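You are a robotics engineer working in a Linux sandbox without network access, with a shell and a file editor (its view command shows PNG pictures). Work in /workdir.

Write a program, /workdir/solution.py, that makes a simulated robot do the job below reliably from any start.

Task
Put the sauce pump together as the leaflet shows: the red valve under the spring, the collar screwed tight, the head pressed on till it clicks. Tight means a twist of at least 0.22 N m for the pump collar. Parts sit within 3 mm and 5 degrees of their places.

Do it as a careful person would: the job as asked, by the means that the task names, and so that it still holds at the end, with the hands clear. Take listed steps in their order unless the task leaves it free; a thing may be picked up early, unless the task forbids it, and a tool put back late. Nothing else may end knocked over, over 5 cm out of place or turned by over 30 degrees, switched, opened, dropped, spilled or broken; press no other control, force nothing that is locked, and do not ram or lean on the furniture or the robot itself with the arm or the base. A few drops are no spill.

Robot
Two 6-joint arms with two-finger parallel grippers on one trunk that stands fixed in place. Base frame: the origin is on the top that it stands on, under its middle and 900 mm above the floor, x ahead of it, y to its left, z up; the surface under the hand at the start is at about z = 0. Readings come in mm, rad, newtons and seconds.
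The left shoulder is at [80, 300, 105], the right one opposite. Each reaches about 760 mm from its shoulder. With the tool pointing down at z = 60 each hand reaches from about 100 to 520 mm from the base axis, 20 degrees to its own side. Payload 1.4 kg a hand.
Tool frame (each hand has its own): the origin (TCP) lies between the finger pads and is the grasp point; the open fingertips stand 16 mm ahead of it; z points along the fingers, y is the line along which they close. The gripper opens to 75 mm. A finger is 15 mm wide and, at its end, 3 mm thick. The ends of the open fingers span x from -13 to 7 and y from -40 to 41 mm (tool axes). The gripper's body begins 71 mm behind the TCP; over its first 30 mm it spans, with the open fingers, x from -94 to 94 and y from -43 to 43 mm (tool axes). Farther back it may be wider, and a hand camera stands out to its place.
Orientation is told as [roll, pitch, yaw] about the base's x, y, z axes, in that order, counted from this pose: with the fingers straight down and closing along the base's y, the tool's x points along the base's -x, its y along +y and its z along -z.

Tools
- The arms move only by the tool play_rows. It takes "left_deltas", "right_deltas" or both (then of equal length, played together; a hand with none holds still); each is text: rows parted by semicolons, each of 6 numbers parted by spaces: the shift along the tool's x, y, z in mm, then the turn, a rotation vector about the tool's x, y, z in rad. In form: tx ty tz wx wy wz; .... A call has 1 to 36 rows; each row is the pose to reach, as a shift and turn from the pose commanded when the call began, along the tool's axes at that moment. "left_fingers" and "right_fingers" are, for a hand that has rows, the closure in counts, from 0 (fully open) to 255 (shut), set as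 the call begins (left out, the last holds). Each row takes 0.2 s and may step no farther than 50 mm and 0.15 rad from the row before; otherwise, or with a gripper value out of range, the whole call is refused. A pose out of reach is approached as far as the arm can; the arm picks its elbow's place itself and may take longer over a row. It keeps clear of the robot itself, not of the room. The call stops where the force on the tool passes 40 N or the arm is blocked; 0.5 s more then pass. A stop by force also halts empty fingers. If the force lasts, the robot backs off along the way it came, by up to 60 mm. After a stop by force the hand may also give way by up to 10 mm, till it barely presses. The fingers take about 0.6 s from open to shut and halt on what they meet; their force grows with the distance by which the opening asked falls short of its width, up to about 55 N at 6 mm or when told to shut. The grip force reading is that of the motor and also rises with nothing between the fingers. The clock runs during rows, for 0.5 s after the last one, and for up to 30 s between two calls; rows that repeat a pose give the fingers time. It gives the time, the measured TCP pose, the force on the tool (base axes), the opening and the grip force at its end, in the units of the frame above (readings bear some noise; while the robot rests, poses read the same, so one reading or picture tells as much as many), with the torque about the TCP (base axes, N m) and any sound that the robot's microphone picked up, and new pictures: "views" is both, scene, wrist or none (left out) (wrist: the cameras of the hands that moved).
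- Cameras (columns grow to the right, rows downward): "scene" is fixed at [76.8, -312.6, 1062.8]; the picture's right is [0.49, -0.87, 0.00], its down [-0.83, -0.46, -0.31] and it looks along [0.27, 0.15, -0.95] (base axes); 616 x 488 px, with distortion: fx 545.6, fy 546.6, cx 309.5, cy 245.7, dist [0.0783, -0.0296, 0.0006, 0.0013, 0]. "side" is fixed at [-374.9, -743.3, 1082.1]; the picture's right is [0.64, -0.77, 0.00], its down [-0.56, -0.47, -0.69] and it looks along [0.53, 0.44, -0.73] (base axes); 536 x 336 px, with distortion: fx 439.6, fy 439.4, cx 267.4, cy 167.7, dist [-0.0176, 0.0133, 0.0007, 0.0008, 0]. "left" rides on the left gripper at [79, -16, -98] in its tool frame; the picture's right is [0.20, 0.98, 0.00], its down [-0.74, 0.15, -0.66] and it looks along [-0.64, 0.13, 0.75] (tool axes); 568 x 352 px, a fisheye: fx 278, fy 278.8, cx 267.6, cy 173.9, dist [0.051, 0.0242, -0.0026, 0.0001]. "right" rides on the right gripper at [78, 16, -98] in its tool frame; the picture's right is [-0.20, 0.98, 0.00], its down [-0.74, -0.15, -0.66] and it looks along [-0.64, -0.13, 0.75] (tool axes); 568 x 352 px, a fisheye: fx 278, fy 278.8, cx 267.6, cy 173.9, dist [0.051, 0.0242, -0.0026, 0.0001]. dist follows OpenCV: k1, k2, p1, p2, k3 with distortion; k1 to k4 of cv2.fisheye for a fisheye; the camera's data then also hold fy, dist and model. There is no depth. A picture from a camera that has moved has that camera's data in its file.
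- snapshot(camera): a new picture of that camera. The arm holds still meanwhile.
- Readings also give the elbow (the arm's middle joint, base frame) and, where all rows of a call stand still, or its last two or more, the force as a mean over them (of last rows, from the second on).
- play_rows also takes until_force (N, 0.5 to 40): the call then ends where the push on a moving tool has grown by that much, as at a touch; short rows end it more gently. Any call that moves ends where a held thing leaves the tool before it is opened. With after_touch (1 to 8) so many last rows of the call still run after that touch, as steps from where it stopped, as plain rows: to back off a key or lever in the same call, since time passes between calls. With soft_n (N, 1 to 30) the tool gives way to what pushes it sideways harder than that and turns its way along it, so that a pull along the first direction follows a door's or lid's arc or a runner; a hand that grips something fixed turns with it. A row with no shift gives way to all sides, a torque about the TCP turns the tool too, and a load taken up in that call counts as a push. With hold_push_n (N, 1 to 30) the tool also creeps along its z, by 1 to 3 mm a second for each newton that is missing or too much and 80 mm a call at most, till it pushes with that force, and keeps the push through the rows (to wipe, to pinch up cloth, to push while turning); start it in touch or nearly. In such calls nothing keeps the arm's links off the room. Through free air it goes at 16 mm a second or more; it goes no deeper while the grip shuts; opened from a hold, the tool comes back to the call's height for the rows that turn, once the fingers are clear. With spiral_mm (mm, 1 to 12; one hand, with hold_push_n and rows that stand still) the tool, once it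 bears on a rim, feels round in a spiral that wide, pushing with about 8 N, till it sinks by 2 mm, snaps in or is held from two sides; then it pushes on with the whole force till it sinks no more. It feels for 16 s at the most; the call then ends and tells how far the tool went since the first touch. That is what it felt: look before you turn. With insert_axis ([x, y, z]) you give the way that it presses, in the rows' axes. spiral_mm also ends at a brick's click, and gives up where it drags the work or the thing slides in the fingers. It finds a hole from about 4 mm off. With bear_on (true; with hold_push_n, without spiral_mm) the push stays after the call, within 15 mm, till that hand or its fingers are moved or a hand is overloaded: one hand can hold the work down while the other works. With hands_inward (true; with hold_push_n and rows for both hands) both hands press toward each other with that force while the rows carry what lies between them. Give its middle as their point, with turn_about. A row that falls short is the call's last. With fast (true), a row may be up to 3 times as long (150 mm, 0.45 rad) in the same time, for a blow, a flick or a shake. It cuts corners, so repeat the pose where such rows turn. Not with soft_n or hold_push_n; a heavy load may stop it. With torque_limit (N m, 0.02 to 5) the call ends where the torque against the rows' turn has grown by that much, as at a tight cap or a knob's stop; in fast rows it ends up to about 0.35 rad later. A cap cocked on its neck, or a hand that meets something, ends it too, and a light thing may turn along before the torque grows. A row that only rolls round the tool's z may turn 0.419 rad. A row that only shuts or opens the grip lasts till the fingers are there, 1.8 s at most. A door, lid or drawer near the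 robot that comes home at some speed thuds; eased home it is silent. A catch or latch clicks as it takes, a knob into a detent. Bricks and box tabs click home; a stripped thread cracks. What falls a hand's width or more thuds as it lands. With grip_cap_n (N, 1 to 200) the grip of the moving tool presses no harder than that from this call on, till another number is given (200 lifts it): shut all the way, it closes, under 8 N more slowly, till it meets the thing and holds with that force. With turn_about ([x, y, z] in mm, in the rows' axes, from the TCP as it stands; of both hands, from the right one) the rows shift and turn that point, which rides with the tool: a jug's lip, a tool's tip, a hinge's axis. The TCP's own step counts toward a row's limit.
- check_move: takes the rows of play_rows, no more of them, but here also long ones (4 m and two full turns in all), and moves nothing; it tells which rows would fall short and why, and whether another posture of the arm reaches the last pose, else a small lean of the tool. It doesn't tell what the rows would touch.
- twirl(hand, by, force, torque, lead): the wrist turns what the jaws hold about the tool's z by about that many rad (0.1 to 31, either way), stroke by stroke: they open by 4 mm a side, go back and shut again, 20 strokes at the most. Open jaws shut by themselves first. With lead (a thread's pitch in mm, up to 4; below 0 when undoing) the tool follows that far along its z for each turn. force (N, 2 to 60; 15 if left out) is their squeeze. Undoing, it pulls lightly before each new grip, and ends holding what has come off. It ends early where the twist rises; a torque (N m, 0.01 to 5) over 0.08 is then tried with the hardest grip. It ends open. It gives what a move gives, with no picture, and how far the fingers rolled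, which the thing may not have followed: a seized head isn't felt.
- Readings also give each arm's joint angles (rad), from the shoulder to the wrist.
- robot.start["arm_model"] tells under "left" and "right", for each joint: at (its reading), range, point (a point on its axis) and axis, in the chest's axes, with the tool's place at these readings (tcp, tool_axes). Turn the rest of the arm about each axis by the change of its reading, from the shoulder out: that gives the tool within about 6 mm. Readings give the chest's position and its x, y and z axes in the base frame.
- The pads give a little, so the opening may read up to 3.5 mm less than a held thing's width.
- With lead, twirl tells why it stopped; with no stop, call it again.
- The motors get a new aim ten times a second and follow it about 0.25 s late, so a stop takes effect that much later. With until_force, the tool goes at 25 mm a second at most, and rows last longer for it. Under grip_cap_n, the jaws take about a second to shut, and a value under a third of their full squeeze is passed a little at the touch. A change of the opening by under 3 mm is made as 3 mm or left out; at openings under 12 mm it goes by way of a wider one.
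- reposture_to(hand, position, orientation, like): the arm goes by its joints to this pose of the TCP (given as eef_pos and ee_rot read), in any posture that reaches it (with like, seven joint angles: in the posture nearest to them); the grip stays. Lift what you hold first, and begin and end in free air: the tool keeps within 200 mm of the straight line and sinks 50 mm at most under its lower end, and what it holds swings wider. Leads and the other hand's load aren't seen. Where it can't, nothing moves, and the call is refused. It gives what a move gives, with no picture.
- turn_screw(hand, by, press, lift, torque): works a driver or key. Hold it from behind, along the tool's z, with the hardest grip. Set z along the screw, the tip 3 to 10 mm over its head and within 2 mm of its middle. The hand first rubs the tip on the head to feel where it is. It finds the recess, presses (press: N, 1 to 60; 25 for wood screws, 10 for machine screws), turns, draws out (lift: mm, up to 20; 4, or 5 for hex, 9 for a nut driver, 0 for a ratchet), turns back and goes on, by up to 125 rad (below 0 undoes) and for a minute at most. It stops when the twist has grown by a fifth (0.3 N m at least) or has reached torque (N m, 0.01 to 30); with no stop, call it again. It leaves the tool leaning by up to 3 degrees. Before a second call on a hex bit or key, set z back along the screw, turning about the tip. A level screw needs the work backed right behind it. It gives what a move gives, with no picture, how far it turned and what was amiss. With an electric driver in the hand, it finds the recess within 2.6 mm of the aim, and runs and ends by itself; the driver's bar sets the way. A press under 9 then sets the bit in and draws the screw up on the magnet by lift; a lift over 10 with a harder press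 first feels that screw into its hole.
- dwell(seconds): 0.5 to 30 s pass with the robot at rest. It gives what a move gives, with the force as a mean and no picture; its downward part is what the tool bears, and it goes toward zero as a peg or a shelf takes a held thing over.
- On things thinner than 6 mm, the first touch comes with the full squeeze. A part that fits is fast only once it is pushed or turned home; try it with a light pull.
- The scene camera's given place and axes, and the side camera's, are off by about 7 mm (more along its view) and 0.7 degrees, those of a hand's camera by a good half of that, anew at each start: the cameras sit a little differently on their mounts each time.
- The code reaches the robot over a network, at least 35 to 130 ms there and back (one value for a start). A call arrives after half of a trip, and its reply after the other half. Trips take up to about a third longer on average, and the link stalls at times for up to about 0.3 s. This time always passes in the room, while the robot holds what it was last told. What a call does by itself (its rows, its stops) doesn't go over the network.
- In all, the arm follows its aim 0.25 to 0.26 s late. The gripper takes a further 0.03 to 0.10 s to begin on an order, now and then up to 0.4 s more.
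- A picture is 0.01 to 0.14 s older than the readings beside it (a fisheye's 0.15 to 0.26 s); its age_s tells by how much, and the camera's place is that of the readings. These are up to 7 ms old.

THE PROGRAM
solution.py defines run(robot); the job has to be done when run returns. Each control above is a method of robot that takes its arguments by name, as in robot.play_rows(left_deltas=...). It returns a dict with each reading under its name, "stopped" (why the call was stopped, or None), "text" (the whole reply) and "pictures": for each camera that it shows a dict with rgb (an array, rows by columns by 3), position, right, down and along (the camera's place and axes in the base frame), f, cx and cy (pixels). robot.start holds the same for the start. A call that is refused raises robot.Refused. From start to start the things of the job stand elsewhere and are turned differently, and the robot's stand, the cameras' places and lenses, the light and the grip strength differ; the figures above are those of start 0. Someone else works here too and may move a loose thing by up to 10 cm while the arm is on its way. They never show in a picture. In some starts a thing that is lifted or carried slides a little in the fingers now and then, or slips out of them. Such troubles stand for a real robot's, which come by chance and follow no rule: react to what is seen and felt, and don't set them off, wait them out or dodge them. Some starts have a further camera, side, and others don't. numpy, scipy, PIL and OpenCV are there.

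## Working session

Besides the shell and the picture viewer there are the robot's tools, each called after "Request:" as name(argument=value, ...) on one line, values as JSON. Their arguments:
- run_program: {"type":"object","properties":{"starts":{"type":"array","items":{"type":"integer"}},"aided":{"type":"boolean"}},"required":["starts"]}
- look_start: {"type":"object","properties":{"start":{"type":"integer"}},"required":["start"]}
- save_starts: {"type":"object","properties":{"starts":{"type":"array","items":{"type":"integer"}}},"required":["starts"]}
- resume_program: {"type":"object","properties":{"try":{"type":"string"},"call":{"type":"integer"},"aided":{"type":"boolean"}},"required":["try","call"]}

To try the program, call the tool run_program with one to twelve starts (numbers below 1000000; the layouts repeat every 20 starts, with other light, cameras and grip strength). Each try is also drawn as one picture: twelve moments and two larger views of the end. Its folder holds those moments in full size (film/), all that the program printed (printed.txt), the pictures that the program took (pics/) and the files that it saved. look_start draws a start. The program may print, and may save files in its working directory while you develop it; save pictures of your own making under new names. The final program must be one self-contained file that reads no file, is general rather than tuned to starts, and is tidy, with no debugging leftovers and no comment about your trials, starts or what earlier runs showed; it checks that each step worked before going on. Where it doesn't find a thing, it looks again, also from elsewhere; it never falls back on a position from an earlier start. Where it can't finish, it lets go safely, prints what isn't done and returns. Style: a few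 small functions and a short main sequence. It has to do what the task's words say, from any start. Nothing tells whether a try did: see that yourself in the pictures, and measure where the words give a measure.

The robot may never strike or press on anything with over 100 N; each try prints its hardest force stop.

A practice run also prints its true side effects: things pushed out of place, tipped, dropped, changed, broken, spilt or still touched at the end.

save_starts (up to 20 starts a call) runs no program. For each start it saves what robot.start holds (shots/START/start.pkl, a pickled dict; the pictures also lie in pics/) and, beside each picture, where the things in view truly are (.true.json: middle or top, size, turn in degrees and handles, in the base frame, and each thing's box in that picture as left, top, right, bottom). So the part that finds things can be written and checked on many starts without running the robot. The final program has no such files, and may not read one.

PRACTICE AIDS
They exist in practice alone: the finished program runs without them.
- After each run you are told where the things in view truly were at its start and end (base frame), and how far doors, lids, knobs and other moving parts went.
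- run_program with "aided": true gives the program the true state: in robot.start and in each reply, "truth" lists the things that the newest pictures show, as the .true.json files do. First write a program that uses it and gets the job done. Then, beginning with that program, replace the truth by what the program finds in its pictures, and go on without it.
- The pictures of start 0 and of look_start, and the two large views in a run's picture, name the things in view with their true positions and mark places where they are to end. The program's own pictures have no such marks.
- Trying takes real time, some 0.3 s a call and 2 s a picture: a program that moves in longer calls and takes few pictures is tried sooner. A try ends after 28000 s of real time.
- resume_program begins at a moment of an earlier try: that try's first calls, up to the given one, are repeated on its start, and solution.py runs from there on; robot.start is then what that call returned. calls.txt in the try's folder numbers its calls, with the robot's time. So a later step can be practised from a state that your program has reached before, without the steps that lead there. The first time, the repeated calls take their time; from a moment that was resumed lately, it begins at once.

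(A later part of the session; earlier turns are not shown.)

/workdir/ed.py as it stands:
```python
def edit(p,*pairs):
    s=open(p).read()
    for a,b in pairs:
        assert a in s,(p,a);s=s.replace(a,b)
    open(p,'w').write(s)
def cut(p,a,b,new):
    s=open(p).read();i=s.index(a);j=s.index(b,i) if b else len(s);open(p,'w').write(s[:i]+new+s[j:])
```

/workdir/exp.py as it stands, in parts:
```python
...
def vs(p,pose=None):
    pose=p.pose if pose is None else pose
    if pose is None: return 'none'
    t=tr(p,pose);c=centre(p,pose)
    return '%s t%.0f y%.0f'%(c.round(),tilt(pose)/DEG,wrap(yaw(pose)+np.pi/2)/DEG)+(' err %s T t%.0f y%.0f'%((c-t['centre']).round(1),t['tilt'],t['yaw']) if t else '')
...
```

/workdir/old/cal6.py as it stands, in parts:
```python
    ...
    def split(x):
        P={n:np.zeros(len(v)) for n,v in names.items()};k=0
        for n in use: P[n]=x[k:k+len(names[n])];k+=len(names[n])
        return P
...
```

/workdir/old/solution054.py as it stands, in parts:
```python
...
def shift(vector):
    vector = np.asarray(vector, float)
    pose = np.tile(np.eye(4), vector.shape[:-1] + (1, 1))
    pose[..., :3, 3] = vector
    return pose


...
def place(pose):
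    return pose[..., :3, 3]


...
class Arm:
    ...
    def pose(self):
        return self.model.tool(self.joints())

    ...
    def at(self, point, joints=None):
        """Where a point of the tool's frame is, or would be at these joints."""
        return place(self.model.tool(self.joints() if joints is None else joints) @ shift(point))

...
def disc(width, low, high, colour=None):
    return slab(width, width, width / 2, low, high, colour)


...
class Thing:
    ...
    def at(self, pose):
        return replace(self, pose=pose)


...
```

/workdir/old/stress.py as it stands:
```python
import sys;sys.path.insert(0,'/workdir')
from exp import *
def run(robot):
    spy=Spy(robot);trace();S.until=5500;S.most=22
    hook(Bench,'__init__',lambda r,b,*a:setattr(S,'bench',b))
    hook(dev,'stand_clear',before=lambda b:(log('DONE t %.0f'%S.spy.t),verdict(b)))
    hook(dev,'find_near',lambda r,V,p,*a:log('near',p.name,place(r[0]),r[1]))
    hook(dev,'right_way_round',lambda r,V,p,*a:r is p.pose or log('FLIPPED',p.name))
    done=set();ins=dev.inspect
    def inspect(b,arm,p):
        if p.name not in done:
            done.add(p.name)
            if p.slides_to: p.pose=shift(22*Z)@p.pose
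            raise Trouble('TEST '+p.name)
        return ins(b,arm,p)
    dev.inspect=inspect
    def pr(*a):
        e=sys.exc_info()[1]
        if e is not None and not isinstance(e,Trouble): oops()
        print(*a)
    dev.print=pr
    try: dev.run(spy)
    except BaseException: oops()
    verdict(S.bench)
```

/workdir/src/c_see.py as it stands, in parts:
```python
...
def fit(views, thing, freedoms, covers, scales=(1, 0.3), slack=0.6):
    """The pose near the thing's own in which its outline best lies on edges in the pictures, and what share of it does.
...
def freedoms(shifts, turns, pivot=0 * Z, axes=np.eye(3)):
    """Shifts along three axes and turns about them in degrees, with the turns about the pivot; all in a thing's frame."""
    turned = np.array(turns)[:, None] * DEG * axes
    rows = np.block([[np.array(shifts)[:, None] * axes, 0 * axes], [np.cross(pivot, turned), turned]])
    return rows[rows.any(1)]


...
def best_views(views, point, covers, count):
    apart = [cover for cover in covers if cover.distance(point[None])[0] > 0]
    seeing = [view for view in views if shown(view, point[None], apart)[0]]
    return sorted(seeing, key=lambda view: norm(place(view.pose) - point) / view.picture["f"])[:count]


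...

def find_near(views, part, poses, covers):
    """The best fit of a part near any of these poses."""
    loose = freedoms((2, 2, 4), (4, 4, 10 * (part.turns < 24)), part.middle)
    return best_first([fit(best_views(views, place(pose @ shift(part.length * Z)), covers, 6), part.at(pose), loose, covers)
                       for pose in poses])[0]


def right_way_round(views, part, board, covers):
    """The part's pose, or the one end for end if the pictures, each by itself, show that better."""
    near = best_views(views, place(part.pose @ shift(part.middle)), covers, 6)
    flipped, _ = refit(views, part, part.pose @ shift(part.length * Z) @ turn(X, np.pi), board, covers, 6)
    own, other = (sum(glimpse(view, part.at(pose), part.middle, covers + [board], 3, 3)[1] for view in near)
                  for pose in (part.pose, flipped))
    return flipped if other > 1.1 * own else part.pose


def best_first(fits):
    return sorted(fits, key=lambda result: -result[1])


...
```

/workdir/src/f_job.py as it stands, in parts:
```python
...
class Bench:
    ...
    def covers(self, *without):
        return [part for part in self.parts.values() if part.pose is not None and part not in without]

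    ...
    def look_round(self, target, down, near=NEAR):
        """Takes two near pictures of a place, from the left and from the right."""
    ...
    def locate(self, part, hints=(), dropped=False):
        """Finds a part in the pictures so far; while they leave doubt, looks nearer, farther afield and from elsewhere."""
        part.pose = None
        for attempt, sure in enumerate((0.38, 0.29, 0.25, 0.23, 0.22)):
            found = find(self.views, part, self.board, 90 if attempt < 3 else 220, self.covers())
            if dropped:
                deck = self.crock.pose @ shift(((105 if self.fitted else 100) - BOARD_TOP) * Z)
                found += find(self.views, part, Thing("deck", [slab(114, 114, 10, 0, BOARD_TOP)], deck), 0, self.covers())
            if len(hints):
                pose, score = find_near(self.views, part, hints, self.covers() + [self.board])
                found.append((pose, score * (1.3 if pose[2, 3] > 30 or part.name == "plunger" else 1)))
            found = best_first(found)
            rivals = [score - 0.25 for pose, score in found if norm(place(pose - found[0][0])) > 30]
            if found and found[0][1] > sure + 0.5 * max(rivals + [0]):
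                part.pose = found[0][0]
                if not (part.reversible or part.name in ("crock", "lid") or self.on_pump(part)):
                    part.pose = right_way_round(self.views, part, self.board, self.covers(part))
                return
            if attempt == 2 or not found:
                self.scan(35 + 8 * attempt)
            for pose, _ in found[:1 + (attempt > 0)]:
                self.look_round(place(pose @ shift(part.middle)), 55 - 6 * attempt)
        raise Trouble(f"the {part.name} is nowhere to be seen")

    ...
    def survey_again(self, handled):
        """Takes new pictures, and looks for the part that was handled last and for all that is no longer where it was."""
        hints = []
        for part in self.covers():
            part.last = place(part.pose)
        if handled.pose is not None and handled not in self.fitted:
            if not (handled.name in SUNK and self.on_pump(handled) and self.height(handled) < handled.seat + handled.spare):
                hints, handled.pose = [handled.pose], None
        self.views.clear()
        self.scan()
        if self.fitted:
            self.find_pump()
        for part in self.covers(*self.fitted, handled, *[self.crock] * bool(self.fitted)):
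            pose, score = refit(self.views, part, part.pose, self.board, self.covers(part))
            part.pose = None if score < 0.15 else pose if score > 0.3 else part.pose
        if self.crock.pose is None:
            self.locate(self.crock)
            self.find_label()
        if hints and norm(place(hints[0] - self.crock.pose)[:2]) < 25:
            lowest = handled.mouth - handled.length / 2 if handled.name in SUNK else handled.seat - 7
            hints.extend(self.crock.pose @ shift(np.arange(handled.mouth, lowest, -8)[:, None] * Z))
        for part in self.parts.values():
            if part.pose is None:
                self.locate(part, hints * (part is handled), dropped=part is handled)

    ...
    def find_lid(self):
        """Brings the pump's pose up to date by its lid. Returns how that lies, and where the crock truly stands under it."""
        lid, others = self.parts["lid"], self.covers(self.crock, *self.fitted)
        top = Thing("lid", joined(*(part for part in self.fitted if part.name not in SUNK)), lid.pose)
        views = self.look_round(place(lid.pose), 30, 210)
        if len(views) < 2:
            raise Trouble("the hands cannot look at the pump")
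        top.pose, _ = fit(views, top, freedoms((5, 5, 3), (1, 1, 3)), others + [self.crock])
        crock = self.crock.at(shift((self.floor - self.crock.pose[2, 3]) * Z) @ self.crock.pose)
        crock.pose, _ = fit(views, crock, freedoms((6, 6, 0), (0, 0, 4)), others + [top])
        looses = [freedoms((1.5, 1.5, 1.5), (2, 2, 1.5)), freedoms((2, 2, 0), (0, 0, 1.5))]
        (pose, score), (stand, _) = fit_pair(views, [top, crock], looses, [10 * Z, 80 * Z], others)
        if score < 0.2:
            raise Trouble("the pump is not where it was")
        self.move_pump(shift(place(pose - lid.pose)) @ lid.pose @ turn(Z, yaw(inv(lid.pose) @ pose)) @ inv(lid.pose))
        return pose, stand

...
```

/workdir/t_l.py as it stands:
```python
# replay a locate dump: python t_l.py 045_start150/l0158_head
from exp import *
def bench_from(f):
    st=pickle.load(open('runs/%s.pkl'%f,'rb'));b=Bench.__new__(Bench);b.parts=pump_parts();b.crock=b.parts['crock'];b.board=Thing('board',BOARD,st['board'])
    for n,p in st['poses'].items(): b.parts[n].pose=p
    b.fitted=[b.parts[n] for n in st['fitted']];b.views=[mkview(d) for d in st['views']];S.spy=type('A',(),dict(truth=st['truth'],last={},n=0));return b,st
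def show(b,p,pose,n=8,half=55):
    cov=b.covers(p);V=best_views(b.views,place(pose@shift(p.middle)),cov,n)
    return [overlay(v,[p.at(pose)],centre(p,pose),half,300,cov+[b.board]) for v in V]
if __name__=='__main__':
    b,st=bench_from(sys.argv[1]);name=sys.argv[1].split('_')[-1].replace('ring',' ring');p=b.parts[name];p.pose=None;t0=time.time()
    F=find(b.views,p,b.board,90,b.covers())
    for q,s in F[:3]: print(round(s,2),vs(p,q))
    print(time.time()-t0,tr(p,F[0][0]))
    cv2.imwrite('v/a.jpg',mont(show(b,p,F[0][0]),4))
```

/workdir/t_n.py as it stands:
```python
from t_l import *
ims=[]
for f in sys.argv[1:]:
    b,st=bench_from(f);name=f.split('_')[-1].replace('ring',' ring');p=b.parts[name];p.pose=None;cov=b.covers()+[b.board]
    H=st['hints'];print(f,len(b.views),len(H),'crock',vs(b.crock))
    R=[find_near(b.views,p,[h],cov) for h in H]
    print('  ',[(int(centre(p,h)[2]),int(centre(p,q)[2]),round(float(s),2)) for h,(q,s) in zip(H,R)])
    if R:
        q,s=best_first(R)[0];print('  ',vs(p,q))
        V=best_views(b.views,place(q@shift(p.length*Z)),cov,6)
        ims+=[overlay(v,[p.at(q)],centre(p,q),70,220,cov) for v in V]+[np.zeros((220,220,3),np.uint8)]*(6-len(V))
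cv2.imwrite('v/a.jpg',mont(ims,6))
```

View /workdir/v/a.jpg

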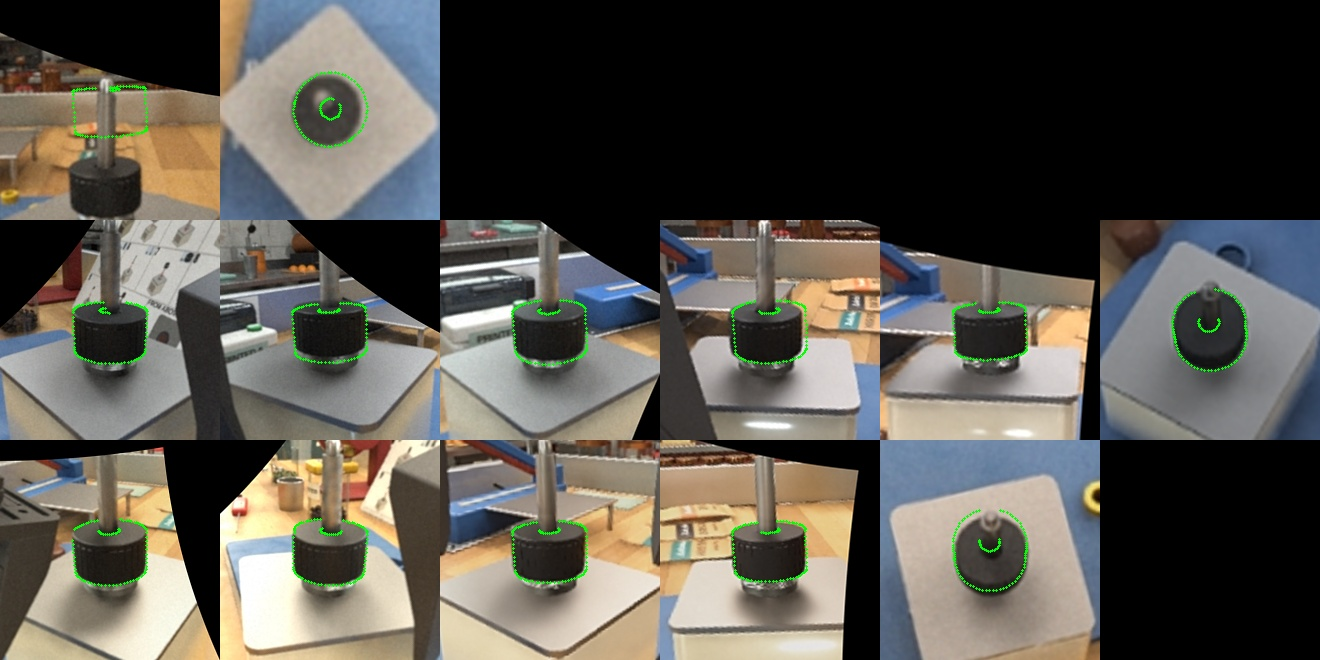

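```bash
cd /workdir && cat > p1.py <<'EOF'
from ed import *
cut('src/c_see.py','def find_near','def right_way_round','''def find_near(views, part, poses, covers):
    """The best fit of a part near any of these poses; one that fewer pictures bear out counts for less."""
    loose = freedoms((2, 2, 4), (4, 4, 10 * (part.turns < 24)), part.middle)
    seeing = [best_views(views, place(pose @ shift(part.length * Z)), covers, 6) for pose in poses]
    fits = [fit(near, part.at(pose), loose, covers) for near, pose in zip(seeing, poses)]
    most = max(1, *map(len, seeing))
    return best_first([(pose, score * np.sqrt(len(near) / most)) for (pose, score), near in zip(fits, seeing)])[0]


''')
edit('src/f_job.py',
('''score * (1.3 if pose[2, 3] > 30 or part.name == "plunger" else 1)''','''score * (1.55 if pose[2, 3] > 60 or part.name == "plunger" else 1)'''),
('''        if hints and norm(place(hints[0] - self.crock.pose)[:2]) < 25:
''','''        if handled.pose is None and handled.last is not None and norm((handled.last - place(self.crock.pose))[:2]) < 25:
'''),
('''        views = self.look_round(place(lid.pose), 30, 210)
        if len(views) < 2:
''','''        if any(part.pose is None for part in self.parts.values()):
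            others.append(Thing("unknown", [disc(48, 114, 200)], self.crock.pose))
        views = self.look_round(place(lid.pose), 30, 210)
        if len(views) < 2:
'''))
EOF
python p1.py; python t_n.py 055_start360/l0752_collar >/dev/null; cat > t_m.py <<'EOF'
from t_l import *
import glob
for f in sorted(glob.glob('runs/055_*/l*.pkl')+glob.glob('runs/04[6-9]_*/l*ring.pkl')+glob.glob('runs/052_*/l*.pkl')+['runs/048_start200/l1053_head.pkl']):
    f=f[5:-4]
    if 'log' in f: continue
    b,st=bench_from(f);name=f.split('_')[-1].replace('tring','t ring').replace('dring','d ring');p=b.parts[name];p.pose=None
    if len(st.get('hints',()))<2: continue
    q,s=find_near(b.views,p,st['hints'],b.covers()+[b.board]);print(f,len(b.views),'%.2f'%(s*1.55),vs(p,q),flush=True)
EOF
timeout 500 python t_m.py | cut -c1-140; ls -ld --time-style=full-iso runs/055_start*/log.txt runs/054_start36[09]/printed.txt runs/055_start*/printed.txt old/stress.py old/solution054.py| cut -c30-
```

```text
046_start171/l0343_spring 10 0.11 [349. -63. 169.] t3 y121 err [-64.3 276.3 148.2] T t90 y-47
046_start177/l0585_spring 9 0.79 [255. 227.  37.] t1 y0 err [-0.7  0.9  2.4] T t0 y132
046_start177/l0633_spring 9 0.73 [255. 227.  38.] t0 y0 err [-0.6  0.6  3.2] T t0 y132
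046_start178/l0632_firstring 9 0.59 [ 447. -183.   19.] t3 y90 err [-1.1 -0.6  0.6] T t0 y33
046_start179/l0316_spring 9 0.67 [ 472. -137.   35.] t1 y90 err [0.4 1.4 0.2] T t0 y82
048_start200/l1053_head 9 0.52 [ 263. -177.  214.] t4 y84 err [ 3.8 -0.1  1.9] T t2 y85
055_start245/l0186_lid 7 0.57 [ 353. -260.  121.] t1 y99 err [ 2.3 -1.8  1.8] T t0 y-171
055_start245/l0299_barrel 9 0.34 [ 351. -258.   91.] t3 y97 err [ 0.1 -0.4 -3.2] T t1 y23
055_start245/l0573_plunger 9 0.31 [ 352. -254.  164.] t7 y52 err [-1.6  2.7  3. ] T t1 y-127
055_start245/l0752_collar 9 0.42 [ 352. -258.  142.] t3 y98 err [-0.7 -0.8  1.1] T t0 y-20
055_start332/l0526_lid 7 0.63 [ 243. -125.  122.] t1 y84 err [-1.5  0.7  3.1] T t0 y-96
055_start332/l0632_barrel 9 0.46 [ 246. -124.  101.] t1 y39 err [1.3 1.1 2.9] T t1 y29
055_start332/l0981_plunger 9 0.31 [ 251. -125.  165.] t3 y84 err [2.9 2.  4.2] T t1 y-95
055_start332/l1199_collar 9 0.50 [ 248. -126.  144.] t3 y84 err [ 1.4 -0.2  4.5] T t0 y81
055_start360/l0151_lid 7 0.61 [ 233. -177.  124.] t1 y143 err [ 1.9 -0.8  5.5] T t0 y-128
055_start360/l0255_barrel 9 0.45 [ 232. -179.   99.] t1 y142 err [ 0.2 -3.3  2.9] T t3 y175
055_start360/l0497_plunger 9 0.31 [ 238. -173.  165.] t1 y67 err [3.9 2.9 4.2] T t0 y-113
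055_start360/l0752_collar 9 0.45 [ 236. -176.  144.] t2 y142 err [3.6 0.2 3. ] T t0 y50
055_start360/l0804_collar 9 0.51 [ 236. -177.  146.] t3 y142 err [ 3.9 -0.6  5. ] T t0 y50
055_start368/l0186_lid 7 0.47 [ 320. -241.  121.] t1 y-15 err [ 2.  -1.4  2. ] T t0 y75
055_start368/l0421_barrel 9 0.53 [ 319. -238.   99.] t2 y165 err [-0.2  0.8  3.1] T t2 y16
055_start368/l0651_plunger 9 0.30 [ 323. -241.  163.] t2 y45 err [ 3.7 -2.   2.5] T t2 y-134
24 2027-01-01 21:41:48.180543002 +0000 old/solution054.py
17 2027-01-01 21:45:09.134338324 +0000 old/stress.py
40 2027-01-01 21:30:28.466174529 +0000 runs/054_start360/printed.txt
78 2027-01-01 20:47:01.086079232 +0000 runs/054_start369/printed.txt
47 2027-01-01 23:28:27.906433277 +0000 runs/055_start245/log.txt
05 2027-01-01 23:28:25.922433205 +0000 runs/055_start245/printed.txt
21 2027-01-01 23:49:00.886478341 +0000 runs/055_start332/log.txt
92 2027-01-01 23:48:58.982478272 +0000 runs/055_start332/printed.txt
25 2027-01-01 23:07:52.738388133 +0000 runs/055_start360/log.txt
01 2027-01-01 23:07:37.530387577 +0000 runs/055_start360/printed.txt
55 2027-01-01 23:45:33.450470760 +0000 runs/055_start368/log.txt
30 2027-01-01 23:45:31.358470683 +0000 runs/055_start368/printed.txt
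```

```bash
cd /workdir && python build.py && for s in 0 1 2 3 4 5 6 7 8 9; do tail -1 runs/054_start36$s/calls.txt | cut -c1-50; done; ls -l --time-style=+%H:%M runs/054_start36*/printed.txt | awk '{print $6}' | xargs; cp -r src old/src056; sed -e "s/S.until=5500;S.most=22/S.until=3600;S.most=12/" -e "s/done=set();/done={'lid','barrel','plunger'};/" old/stress.py > old/stress2.py; cp old/stress2.py solution.py; diff old/stress.py solution.py
```

```text
unused ['_', '__init__', 'run']
undefined []
twice set()
2166 lines; longest 146 13
1978 4072.2 s play_rows
944 1641.6 s play_rows
898 1558.3 s play_rows
931 1670.4 s play_rows
892 1691.6 s play_rows
1026 1831.3 s play_rows
922 1591.6 s play_rows
1012 1616.0 s play_rows
2100 4248.8 s play_rows
1065 1846.2 s play_rows
21:30 20:42 20:40 20:37 20:44 20:43 20:40 20:45 21:38 20:47
4c4
<     spy=Spy(robot);trace();S.until=5500;S.most=22
---
>     spy=Spy(robot);trace();S.until=3600;S.most=12
9c9
<     done=set();ins=dev.inspect
---
>     done={'lid','barrel','plunger'};ins=dev.inspect
```

Request:
run_program(starts=[360,368], aided=true)

```text
start 360: the program ran to its end; ended at 1364 s after 754 calls; force stops 0; side effects: none; picture: runs/056_start360/film.png
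truly, at the start (base frame, mm): sauce crock middle [231.0, -177.0, 62.0], turned 142.0 degrees; crock lid middle [196.0, 52.0, 25.0], turned -110.0 degrees; pump barrel middle [390.0, -32.0, 60.0], turned -131.0 degrees; foot valve middle [451.0, 67.0, 8.0], turned -56.0 degrees; return spring middle [399.0, -411.0, 35.0], turned 125.0 degrees; pump plunger middle [360.0, -295.0, 60.0], turned -90.0 degrees; portion ring middle [378.0, -461.0, 18.0], turned -32.0 degrees; portion ring middle [328.0, -412.0, 18.0], turned -130.0 degrees; pump collar middle [408.0, -189.0, 25.0], turned 128.0 degrees; pump head middle [181.0, -395.0, 24.0], turned -146.0 degrees; cup of grounds middle [320.0, 330.0, 33.0], turned -90.0 degrees; roasted bean jar middle [360.0, 200.0, 50.0], turned -90.0 degrees; print key middle [543.0, -310.0, 79.0], slid to -0.0 (shut 0.0, open 3.0); label printer middle [560.0, -270.0, 51.0], turned -90.0 degrees; pump drying board middle [285.0, -170.0, 14.0], turned -90.0 degrees; label printer cover middle [611.0, -270.0, 91.0], turned to -0.0 degrees (shut 0.0, open 95.0)
truly, at the end (base frame, mm): sauce crock middle [233.0, -176.0, 62.0], turned 142.0 degrees; crock lid middle [234.0, -176.0, 119.0], turned 142.0 degrees; pump barrel middle [234.0, -176.0, 94.0], turned 173.0 degrees; foot valve middle [234.0, -176.0, 60.0], turned -125.0 degrees; return spring middle [235.0, -176.0, 91.0], turned 174.0 degrees; pump plunger middle [234.0, -176.0, 161.0], turned -115.0 degrees; portion ring middle [378.0, -460.0, 18.0], turned -32.0 degrees; portion ring middle [328.0, -411.0, 18.0], turned -130.0 degrees; pump collar middle [234.0, -176.0, 133.0], turned 22.0 degrees; pump head middle [181.0, -394.0, 24.0], turned -146.0 degrees; pump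 drying board middle [286.0, -169.0, 14.0], turned -90.0 degrees; roasted bean jar middle [360.0, 200.0, 50.0], turned -90.0 degrees; sauce pump leaflet middle [563.0, 101.0, 133.0], turned -95.0 degrees; print key middle [543.0, -310.0, 79.0], slid to -0.0 (shut 0.0, open 3.0); cup of grounds middle [320.0, 330.0, 33.0], turned -90.0 degrees; label printer middle [560.0, -270.0, 51.0], turned -90.0 degrees
truly, parts that move: print key slides from 0 (shut) to 3 (open) mm: -0 at the start, -0 to -0 on the way, -0 at the end; label printer cover turns from 0 (shut) to 95 (open) degrees: -0 at the start, -0 to -0 on the way, -0 at the end; grinder crank turns from 0 (shut) to 360 (open) degrees: -0 at the start, -0 to -0 on the way, -0 at the end; sealer jaw turns from -24 (shut) to 0 (open) degrees: -24 at the start, -24 to -24 on the way, -24 at the end
The lid is in its place.
The barrel is in its place.
The valve is in its place.
The spring is in its place.
The plunger is in its place.
Looking again, as TEST collar.
Looking again, as the right arm has no free way.
Looking again, as the right arm has no free way.
Looking again, as the right arm has no free way.
Looking again, as the right arm has no free way.
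OOPS ['g_work 450 mount', 'g_work 439 persist', 'g_work 400 advance', 'File "solution 15 inspect', 'g_work 253 inspect'] TypeError: can't multiply sequence by non-int of type 'numpy.bool'

start 368: the program ran to its end; ended at 1437 s after 808 calls; force stops 0; side effects: none; picture: runs/056_start368/film.png
truly, at the start (base frame, mm): sauce crock middle [318.0, -240.0, 62.0], turned 165.0 degrees; crock lid middle [240.0, 18.0, 25.0], turned 147.0 degrees; pump barrel middle [515.0, -235.0, 16.0], turned -111.0 degrees; foot valve middle [382.0, -143.0, 20.0], turned 10.0 degrees; return spring middle [245.0, -358.0, 35.0], turned 2.0 degrees; pump plunger middle [410.0, -345.0, 60.0], turned -90.0 degrees; portion ring middle [419.0, -279.0, 18.0], turned -107.0 degrees; portion ring middle [482.0, -516.0, 12.0], turned -82.0 degrees; pump collar middle [361.0, -490.0, 25.0], turned -154.0 degrees; pump head middle [285.0, -461.0, 24.0], turned -172.0 degrees; roasted bean jar middle [410.0, 150.0, 50.0], turned -90.0 degrees; cup of grounds middle [370.0, 280.0, 33.0], turned -90.0 degrees; probe thermometer middle [249.0, 243.0, 9.0], turned -100.0 degrees; sample pouch middle [320.0, -730.0, 6.0]; grinder crank middle [570.0, 451.0, 159.0], turned to -0.0 degrees (shut 0.0, open 360.0); bench brush middle [250.0, 470.0, 7.0], turned -82.0 degrees
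truly, at the end (base frame, mm): sauce crock middle [321.0, -240.0, 62.0], turned 165.0 degrees; crock lid middle [321.0, -240.0, 119.0], turned 75.0 degrees; pump barrel middle [322.0, -240.0, 94.0], turned 16.0 degrees; foot valve middle [322.0, -240.0, 60.0], turned 85.0 degrees; return spring middle [322.0, -239.0, 91.0], turned -12.0 degrees; pump plunger middle [321.0, -240.0, 161.0], turned -135.0 degrees; portion ring middle [420.0, -279.0, 18.0], turned -107.0 degrees; portion ring middle [482.0, -516.0, 12.0], turned -82.0 degrees; pump collar middle [321.0, -240.0, 133.0], turned -179.0 degrees; pump head middle [286.0, -461.0, 24.0], turned -172.0 degrees; pump drying board middle [336.0, -220.0, 14.0], turned -90.0 degrees; sauce pump leaflet middle [619.0, 2.0, 133.0], turned -90.0 degrees; print key middle [593.0, -360.0, 79.0], slid to -0.0 (shut 0.0, open 3.0); label printer cover middle [661.0, -320.0, 91.0], turned to -0.0 degrees (shut 0.0, open 95.0); label printer middle [610.0, -320.0, 51.0], turned -90.0 degrees; roasted bean jar middle [410.0, 150.0, 50.0], turned -90.0 degrees
truly, parts that move: grinder crank turns from 0 (shut) to 360 (open) degrees: -0 at the start, -0 to -0 on the way, -0 at the end; print key slides from 0 (shut) to 3 (open) mm: -0 at the start, -0 to -0 on the way, -0 at the end; label printer cover turns from 0 (shut) to 95 (open) degrees: -0 at the start, -0 to -0 on the way, -0 at the end; sealer jaw turns from -24 (shut) to 0 (open) degrees: -24 at the start, -24 to -24 on the way, -24 at the end
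Looking again, as the lid slipped out of the fingers.
The lid is in its place.
The barrel is in its place.
The valve is in its place.
The spring is in its place.
The plunger is in its place.
Looking again, as TEST collar.
OOPS ['g_work 450 mount', 'g_work 439 persist', 'g_work 400 advance', 'File "solution 15 inspect', 'g_work 253 inspect'] TypeError: can't multiply sequence by non-int of type 'numpy.bool'
```

```bash
cd /workdir; cp old/solution054.py solution.py; grep -n "\] \* (\|\] \* bool\|hints \* " src/*.py | cut -c1-170; awk '/TEST collar/{f=1} f' runs/056_start360/log.txt | grep -v "arrive\|twist\|refit" | sed 's/  */ /g' | cut -c1-200 | head -50; echo; awk '/TEST collar/{f=1} f' runs/056_start368/log.txt | grep -v "arrive\|twist\|refit" | sed 's/  */ /g' | cut -c1-200 | head -20
```

```text
src/f_job.py:175:                self.locate(self.parts[name], [socketed] * (name == "plunger"))
src/f_job.py:198:        for part in self.covers(*self.fitted, handled, *[self.crock] * bool(self.fitted)):
src/f_job.py:209:                self.locate(part, hints * (part is handled), dropped=part is handled)
src/g_work.py:132:    (pose, score), (seen, sure) = max(tries, key=lambda fits: fits[0][1] * fits[1][1] * (1.25 if fits is tries[0] else 1))
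src/g_work.py:253:    for height in [left_at] + [part.slides_to] * (0 < part.slides_to < left_at - 6):
 570 TROUBLE TEST collar
 570 FREE_HANDS
 574 SURVEY
 577 TROUBLE the right arm has no free way
 577 FREE_HANDS
 579 SURVEY
 579 TROUBLE the right arm has no free way
 579 FREE_HANDS
 581 SURVEY
 581 TROUBLE the right arm has no free way
 581 FREE_HANDS
 583 SURVEY
 583 TROUBLE the right arm has no free way
 583 FREE_HANDS
 585 SURVEY
 618 find crock [([237.0, -181.0], 0.27)]
 627 LID 0.56/0.46 [ 1. -2.5 95.5] t2.2 y-1.3 TRUE [ 0. 0. 94.] t0 dy0 stand 5.] t0 y143 err [ 0.2 -0.5 3.2] T t0 y142
 627 pump [ 236. -176. 67.] t0 y142 err [ 2.8 -1.2 4.6] T t0 y142
 627 find collar [([152.0, -195.0], 0.18), ([72.0, -256.0], 0.12), ([100.0, -327.0], 0.12)]
 627 find collar [([236.0, -175.0], 0.24), ([236.0, -175.0], 0.24)]
 627 near collar [ 236. -174.5 132.3] 0.32
 627 located collar [ 236. -175. 145.] t4 y142 err [ 3. -0.4 4.3] T t0 y45
 630 approach right collar 0.46 [ 0.9 1. -1.9]
 742 STOP stopped in row 15 (right hand): the torque grew by the amount asked; the commanded pose is now the measured one
 748 screwed [ 0. -0. 0.]
 751 watch d221 down 31 off-y 0
 751 OOPS ['g_work 450 mount', 'g_work 439 persist', 'g_work 400 advance', 'File "solution 15 inspect', 'g_work 253 inspect'] TypeError: can't multiply sequence by non-int of type 'numpy.bool'
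 754 END lid [ 1. 0. 94.] t0 dy0; barrel [ 1. 0. 34.] t0 dy31; valve [ 1. 0. 40.] t180 dy93; spring [ 2. 0. 56.] t0 dy32; plunger [ 1. 0. 102.] t1 dy103; collar [ 1. 0. 108.] t0 dy-120; first ring [ 9

 603 TROUBLE TEST collar
 603 FREE_HANDS
 607 SURVEY
 641 find crock [([323.0, -242.0], 0.22), ([578.0, 85.0], 0.05), ([214.0, 123.0], 0.05)]
 650 LID 0.51/0.47 [-1.8 -1.6 95.3] t1.6 y1.0 TRUE [ 0. 0. 94.] t0 dy0 stand 3.] t0 y164 err [-0.3 2.5 0.7] T t0 y165
 650 pump [ 321. -239. 64.] t0 y165 err [0.7 0.3 2. ] T t0 y165
 650 find collar [([491.0, 11.0], 0.08), ([549.0, -430.0], 0.05), ([419.0, -95.0], 0.03)]
 650 find collar [([334.0, -224.0], 0.2), ([338.0, -311.0], 0.08)]
 650 near collar [ 323.4 -242.4 128.4] 0.24
 658 find collar [([491.0, 11.0], 0.08), ([549.0, -430.0], 0.05), ([419.0, -95.0], 0.03)]
 658 find collar [([322.0, -238.0], 0.17), ([358.0, -298.0], 0.07)]
 658 near collar [ 319.4 -237.5 130.2] 0.25
 658 located collar [ 320. -237. 143.] t3 y165 err [0.2 1.6 2.2] T t0 y-169
 662 approach right collar 0.44 [ 1.6 -1.8 0.4]
 796 STOP stopped in row 14 (right hand): the torque grew by the amount asked; the commanded pose is now the measured one
 801 screwed [ 0. -0. -0.]
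 805 watch d294 down 21 off-y 3
 805 OOPS ['g_work 450 mount', 'g_work 439 persist', 'g_work 400 advance', 'File "solution 15 inspect', 'g_work 253 inspect'] TypeError: can't multiply sequence by non-int of type 'numpy.bool'
 808 END lid [ 0. 0. 94.] t0 dy0; barrel [ 1. 0. 34.] t0 dy-149; valve [ 1. 0. 40.] t0 dy-80; spring [ 1. 1. 56.] t0 dy-177; plunger [ 0. 0. 102.] t1 dy60; collar [ 0. 0. 108.] t0 dy16; first ring [ 9
```

```bash
cd /workdir && cat src/e_plan.py
```

```text
# ---------------------------------------------------------------- planning

TIGHT = 0.42  # the twist that is given to the collar, in N m
BACK_OFF, LIFT, SPARE = 55.0, 35.0, 15.0  # the way in along the fingers, the way up, and the opening beyond a part's width
HOVER = 5.0  # how high over a rim a part is lined up with it
GRAZING = -100
SPINS = turn(Z, np.arange(0, 360, 15) * DEG)


@dataclass
class Grasps:
    """Ways to hold a part, as arrays over heading and kind: the tool in the part's frame, the width held, and merit."""
    tools: np.ndarray
    widths: np.ndarray
    merits: np.ndarray


@cache
def grasps_of(part, heading=0, more=0):
    """Across the part's axis at each of its grips and at any lean, and by its two ends. Heading and more, in degrees,
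    give the grasps in between."""
    kinds = [(height, width, lean + more, 0, rank) for rank, (height, width) in enumerate(part.grips) for lean in range(-145, 146, 10)]
    kinds += [(part.middle[2], part.length, 90, roll, 4) for roll in (-90, 90) if part.length < 50]
    height, width, lean, roll, rank = np.array(kinds, float).T
    tools = SPINS[:, None] @ tool_pose(height[:, None] * Z, heading * DEG, lean * DEG, roll * DEG) @ shift(-PINCH)
    widths = np.tile(width, (len(SPINS), 1))
    unlike, spout = len(SPINS) // part.turns, abs(tools[..., 0, 1]) * (part.name == "head")  # how near it is to a finger
    gaps = clearance(hand(tools[:unlike].reshape(-1, 4, 4), widths[:unlike].reshape(-1, 1) + 3), [part.at(np.eye(4))], 1.0)
    free = (np.resize(gaps, widths.shape) > 0.7) & (spout < 0.75)
    return Grasps(tools, widths, np.float32(np.where(free, -rank - 3 * spout ** 2, -np.inf)))


def ease(arm, stations, wanted, obstacles):
    """How comfortably the arm takes all stations, each a pair of tool poses and openings; -inf where it cannot,
    far below zero where it might graze something or itself, and lower near its mishaps."""
    joints = np.array([arm.model.solve(tools[wanted]) for tools, _ in stations])
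    slack, folded = room(joints, 36).min(0), room(joints).min(0) < 0.04
    gaps = np.where(slack > 0.04, 10.0, -9)
    for q, (_, openings) in zip(joints, stations):
        open_ = gaps > -4.5
        if open_.any():
            movers = limbs(arm, q[open_], np.minimum(openings[wanted][open_, None], 75))
            gaps[open_] = np.minimum(gaps[open_], clearance(movers, obstacles, 10.0))
    mishaps = sum(np.exp(-4 * norm(joints - mishap, axis=-1).min(0) ** 2) for mishap in arm.mishaps)
    comfort = np.minimum(slack, 0.3) / 0.1 + gaps / 2 + GRAZING * ((gaps < 3) * (1.3 - gaps / 20) + 0.7 * folded) - 7 * mishaps ** 2
    scores = np.full(wanted.shape, -np.inf, np.float32)
    scores[wanted] = np.where(gaps > -4.5, comfort, -np.inf)
    return scores


def ease_at_rest(arms, pose, grasps, obstacles):
    """For each arm and grasp: the ease of taking a part up from this pose, or of setting it down there."""
    tools, opening = pose @ grasps.tools, grasps.widths + SPARE
    stations = [(tools @ shift(-back * Z), opening + 75 * (back > 30)) for back in (0, 10, 22, BACK_OFF)]
    stations.append((shift(LIFT * Z) @ tools, grasps.widths))
    lean = np.pi - tilt(tools)
    wanted = np.isfinite(grasps.merits).any(0) & (lean < 50 * DEG + place(tools)[..., 2] / 150)
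    return np.array([ease(arm, stations, wanted, obstacles) - abs(lean - 20 * DEG) / (30 * DEG) for arm in arms], np.float32)


def lowest_hold(part, tools):
    """How far down on the pump the part can be carried, with the tool held like this in the part's frame."""
    fingertips = apply(tools, FINGER[:6])[..., 2].min(-1)
    return np.maximum(part.seat, (part.mouth if part.peg else part.seat) + 1.7 - fingertips)


def arrival(part):
    """The height on the pump to which a part is brought before it is looked at."""
    return part.mouth + 16 + part.gates[0].blocked / 2


def in_reach(arm, *tools):
    return [joints for joints in map(arm.model.solve, tools) if room(joints) > 0]


def way_in(arm, part, pump, tool):
    """Joints that the arm may take as it puts a part on the pump: on arrival, when pushing, and when backed off."""
    high, low = (pump @ shift(height * Z) @ tool for height in (arrival(part), lowest_hold(part, tool)))
    return in_reach(arm, high, shift(-20 * Z) @ low, low @ shift(-BACK_OFF * Z))


def steep(arm, grasps):
    """Whether the hand's camera looks down on the part rather than at its side."""
    return unit(place(grasps.tools @ arm.model.mount - grasps.tools @ shift(PINCH)))[..., 2] > np.cos(38 * DEG)


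def ease_at_pump(arms, part, crock, grasps, obstacles):
    """The same for putting it on the pump. It is better if the hand's camera sees what the part goes into, and if
    the other arm can look along the line on which the fingers close, as a part may swing about that line."""
    height, lean = lowest_hold(part, grasps.tools), np.pi - tilt(grasps.tools)
    low, high = crock @ shift(height[..., None] * Z) @ grasps.tools, crock @ shift(arrival(part) * Z) @ grasps.tools
    opening = grasps.widths + SPARE
    stations = [(low, opening), (high, grasps.widths), (low @ shift(-BACK_OFF * Z), opening)]
    wanted = np.isfinite(grasps.merits) & (height <= part.free) & (lean < 110 * DEG) & (abs(grasps.tools[..., 2, 1]) < 0.5)
    below = place(inv(grasps.tools @ arms[0].model.mount) @ shift(-12 * Z))
    unseen = ramp(abs(np.arctan2(below[..., 1], below[..., 2])), 28 * DEG, 36 * DEG)
    merits = -abs(lean - 20 * DEG) / (20 * DEG) - 3 * steep(arms[0], grasps) - 4 * unseen
    return np.array([ease(arm, stations, wanted, obstacles) + merits
                     + 3 * abs(low[..., :2, 1] @ unit(place(crock)[:2] - [80, -300 * arm.side])) for arm in arms], np.float32)


def spun(eases):
    """The eases for each of the SPINS that the part may be given."""
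    return np.array([np.roll(eases, -k, -2) for k in range(len(SPINS))])


def same_poses(part, pose):
    return [pose] + part.reversible * [pose @ shift(2 * part.middle) @ turn(X, np.pi)]


@dataclass
class Carry:
    """One taking up and setting down: the part as it lies and as it is to lie, and the tool in its frame."""
    score: float
    arm: Arm
    start: np.ndarray
    end: np.ndarray
    tool: np.ndarray
    width: float


def best_carry(arms, grasps, starts, taking, ends, putting):
    """Taking and putting hold the eases at each of the starts and ends."""
    scores = np.array(taking)[:, None] + putting + grasps.merits
    start, end, arm, *grasp = np.unravel_index(scores.argmax(), scores.shape)
    return Carry(scores.max(), arms[arm], starts[start], ends[end], grasps.tools[tuple(grasp)], grasps.widths[tuple(grasp)])


def stops_at(spot, arms, part, board, grasps, obstacles):
    """Ways to leave a part at a spot: upright, tipped so that it falls upright, or on its side.

    For each: its poses over all spins, the ease of putting it so, and of taking it up again."""
    def eases(way):
        pose = resting(part, shift(spot) @ way @ shift(-part.middle), board)
        fits = clearance([part.at(pose @ SPINS)], obstacles) > 1
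        return pose @ SPINS, spun(ease_at_rest(arms, pose, grasps, obstacles)) + np.float32(np.where(fits, 0, -np.inf))[:, None, None, None]

    poses, upright = eases(np.eye(4))
    stops = [(poses, upright + 6, upright)]
    for spin in SPINS[::3]:
        if part.length < 30:
            stops.append((*eases(spin @ turn(Y, 30 * DEG) @ inv(spin)), upright))
        if part.name != "lid":
            poses, lying = eases(spin @ turn(Y, -90 * DEG))
            stops.append((poses, lying - 2, lying))
    return stops


def free_spots(part, board, things):
    """Places on the board with room all round for the part and a hand, the roomiest first."""
    spots = apply(board.pose, np.transpose(grid(np.arange(-80, 81, 20), np.arange(-250, 251, 25), [BOARD_TOP])))
    gaps = np.min([thing.distance(spots + 14 * Z) for thing in things if thing.name not in ("top", "board")], axis=0)
    gaps, chosen = np.minimum(gaps, 90) - norm(spots - place(part.pose), axis=1) / 20, []
    for spot in spots[np.argsort(-gaps)]:
        if all(norm(spot - other) > 90 for other in chosen):
            chosen.append(spot)
    return chosen[:3]


def cramped(crock):
    """Whether the crock, in these poses, is so near an arm's foot that the hands cannot get round it."""
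    return norm(abs(place(crock)[..., :2]) - [60, 300], axis=-1) < 195


def firm_place(crock, board, things):
    """A pose near by to which the crock can be taken, well on the board and with room all round; None if there is none."""
    level = shift(place(crock.pose) * [1, 1, 0] + BOARD_TOP * Z) @ turn(Z, yaw(crock.pose))
    moves = np.transpose(grid(np.arange(-120, 121, 8), np.arange(-120, 121, 8), [0]))
    inside = (board.solids[0].corners.max(0) - abs(place(inv(board.pose) @ shift(moves) @ level)))[:, :2].min(1)
    things = [thing for thing in things if thing.name not in ("top", "board")]
    gaps = np.array([clearance([crock.at(shift(share * moves) @ level)], things, 40.0) for share in (0.33, 0.67, 1)])
    possible = (inside > 32) & (gaps.min(0) > 10) & ~cramped(shift(moves) @ level)
    scores = np.where(possible, gaps[-1] + np.minimum(inside, 46) - norm(moves, axis=1) / 10, -np.inf)
    return shift(moves[scores.argmax()]) @ level if possible.any() else None


def wall_grasps():
    """Ways to hold the crock by the middle of a wall."""
    side, heading, lean = grid(np.arange(4) * 90 * DEG, [-90 * DEG, 90 * DEG], np.arange(5, 46, 5) * DEG)
    tools = turn(Z, side) @ tool_pose([53, 0, 87], heading, lean) @ shift(-PINCH)
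    return Grasps(tools[None], np.full((1, len(tools)), 5.75), np.zeros((1, len(tools))))


def axis_grasps(arms, crock, leans, heights, opening, obstacles):
    """For each arm and lean: the tool poses all round the pump at the first height, and its ease at all heights."""
    for arm, lean in itertools.product(arms, leans):
        tools = [crock @ tool_pose(height * Z, np.arange(72) * 5 * DEG, lean * DEG) @ shift(-PINCH) for height in heights]
        stations = [(poses, np.full(72, opening)) for poses in (*tools, tools[0] @ shift(-BACK_OFF * Z))]
        yield arm, tools[0], ease(arm, stations, np.ones(72, bool), obstacles) - lean / 5


def route(arm, goal, obstacles, wide=25):
    """Joints to pass on a free way to the goal: straight, or raised at the shoulder, or by ever wider detours.
    It keeps that wide of things, or half as wide if it must."""
    def gaps(path):
        movers = limbs(arm, path, arm.opening() if arm.load else 75)
        if arm.load:
            movers.append(arm.load.at(arm.model.tool(path) @ arm.hold))
        return clearance(movers, obstacles, 30.0)

    def free(a, b):
        path = arm.between(a, b, 0.4)
        from_ends = norm(place(arm.model.tool(path))[:, None] - place(arm.model.tool(ends)), axis=-1)
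        needed = np.minimum((np.minimum(at_ends, 22) - 3 + wide / 200 * from_ends).min(1), wide)
        return room(path).min() > min(0.02, room(ends).min() - 0.01) and (gaps(path) >= needed).all()

    ends, random = np.array([arm.joints(), goal]), arm.rig.random
    at_ends, trees = gaps(ends), [[[ends[0]]], [[goal]]]
    if free(*ends):
        return [goal]
    for attempt in range(150):
        own, other = trees[attempt % 2], trees[1 - attempt % 2]
        way = own[random.integers(len(own)) * (attempt > 20)]
        stop = way[-1] - min(0.12 * (attempt // 2 + 1), 0.6) * np.eye(6)[1] if attempt < 10 else \
            way[-1] + random.normal([0, -0.2, 0, 0, 0, 0], 0.3)
        if free(way[-1], stop):
            own.append(way + [stop])
            for rest in sorted(other, key=lambda rest: norm(rest[-1] - stop))[:3]:
                if free(stop, rest[-1]):
                    return (own[-1] + rest[::-1])[::1 - 2 * (attempt % 2)][1:]
    if wide > 20:
        return route(arm, goal, obstacles, wide / 2)
    raise NoWay(f"the {arm.name} arm has no free way")


def lookouts(arm, target, near):
    """Joints from which the arm's camera sees a point just beyond its fingertips or to the picture's side, from that
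    near or farther; with whether it is to the side."""
    aside, heading, lean, roll, farther = grid([0, -0.7, 0.75], np.arange(0, 360, 12) * DEG, np.arange(5, 70, 10) * DEG,
                                               np.arange(-100, 101, 50) * DEG, [0, 30, 60, 100, 150])
    seen = apply(arm.model.mount, (near + farther[:, None]) * unit(np.outer(aside, X) + [0, -0.24, 1]))
    joints = arm.model.solve(tool_pose(target, heading, lean, roll) @ shift(-seen))
    possible = room(joints) > 0.08
    return joints[possible], aside[possible] != 0
```

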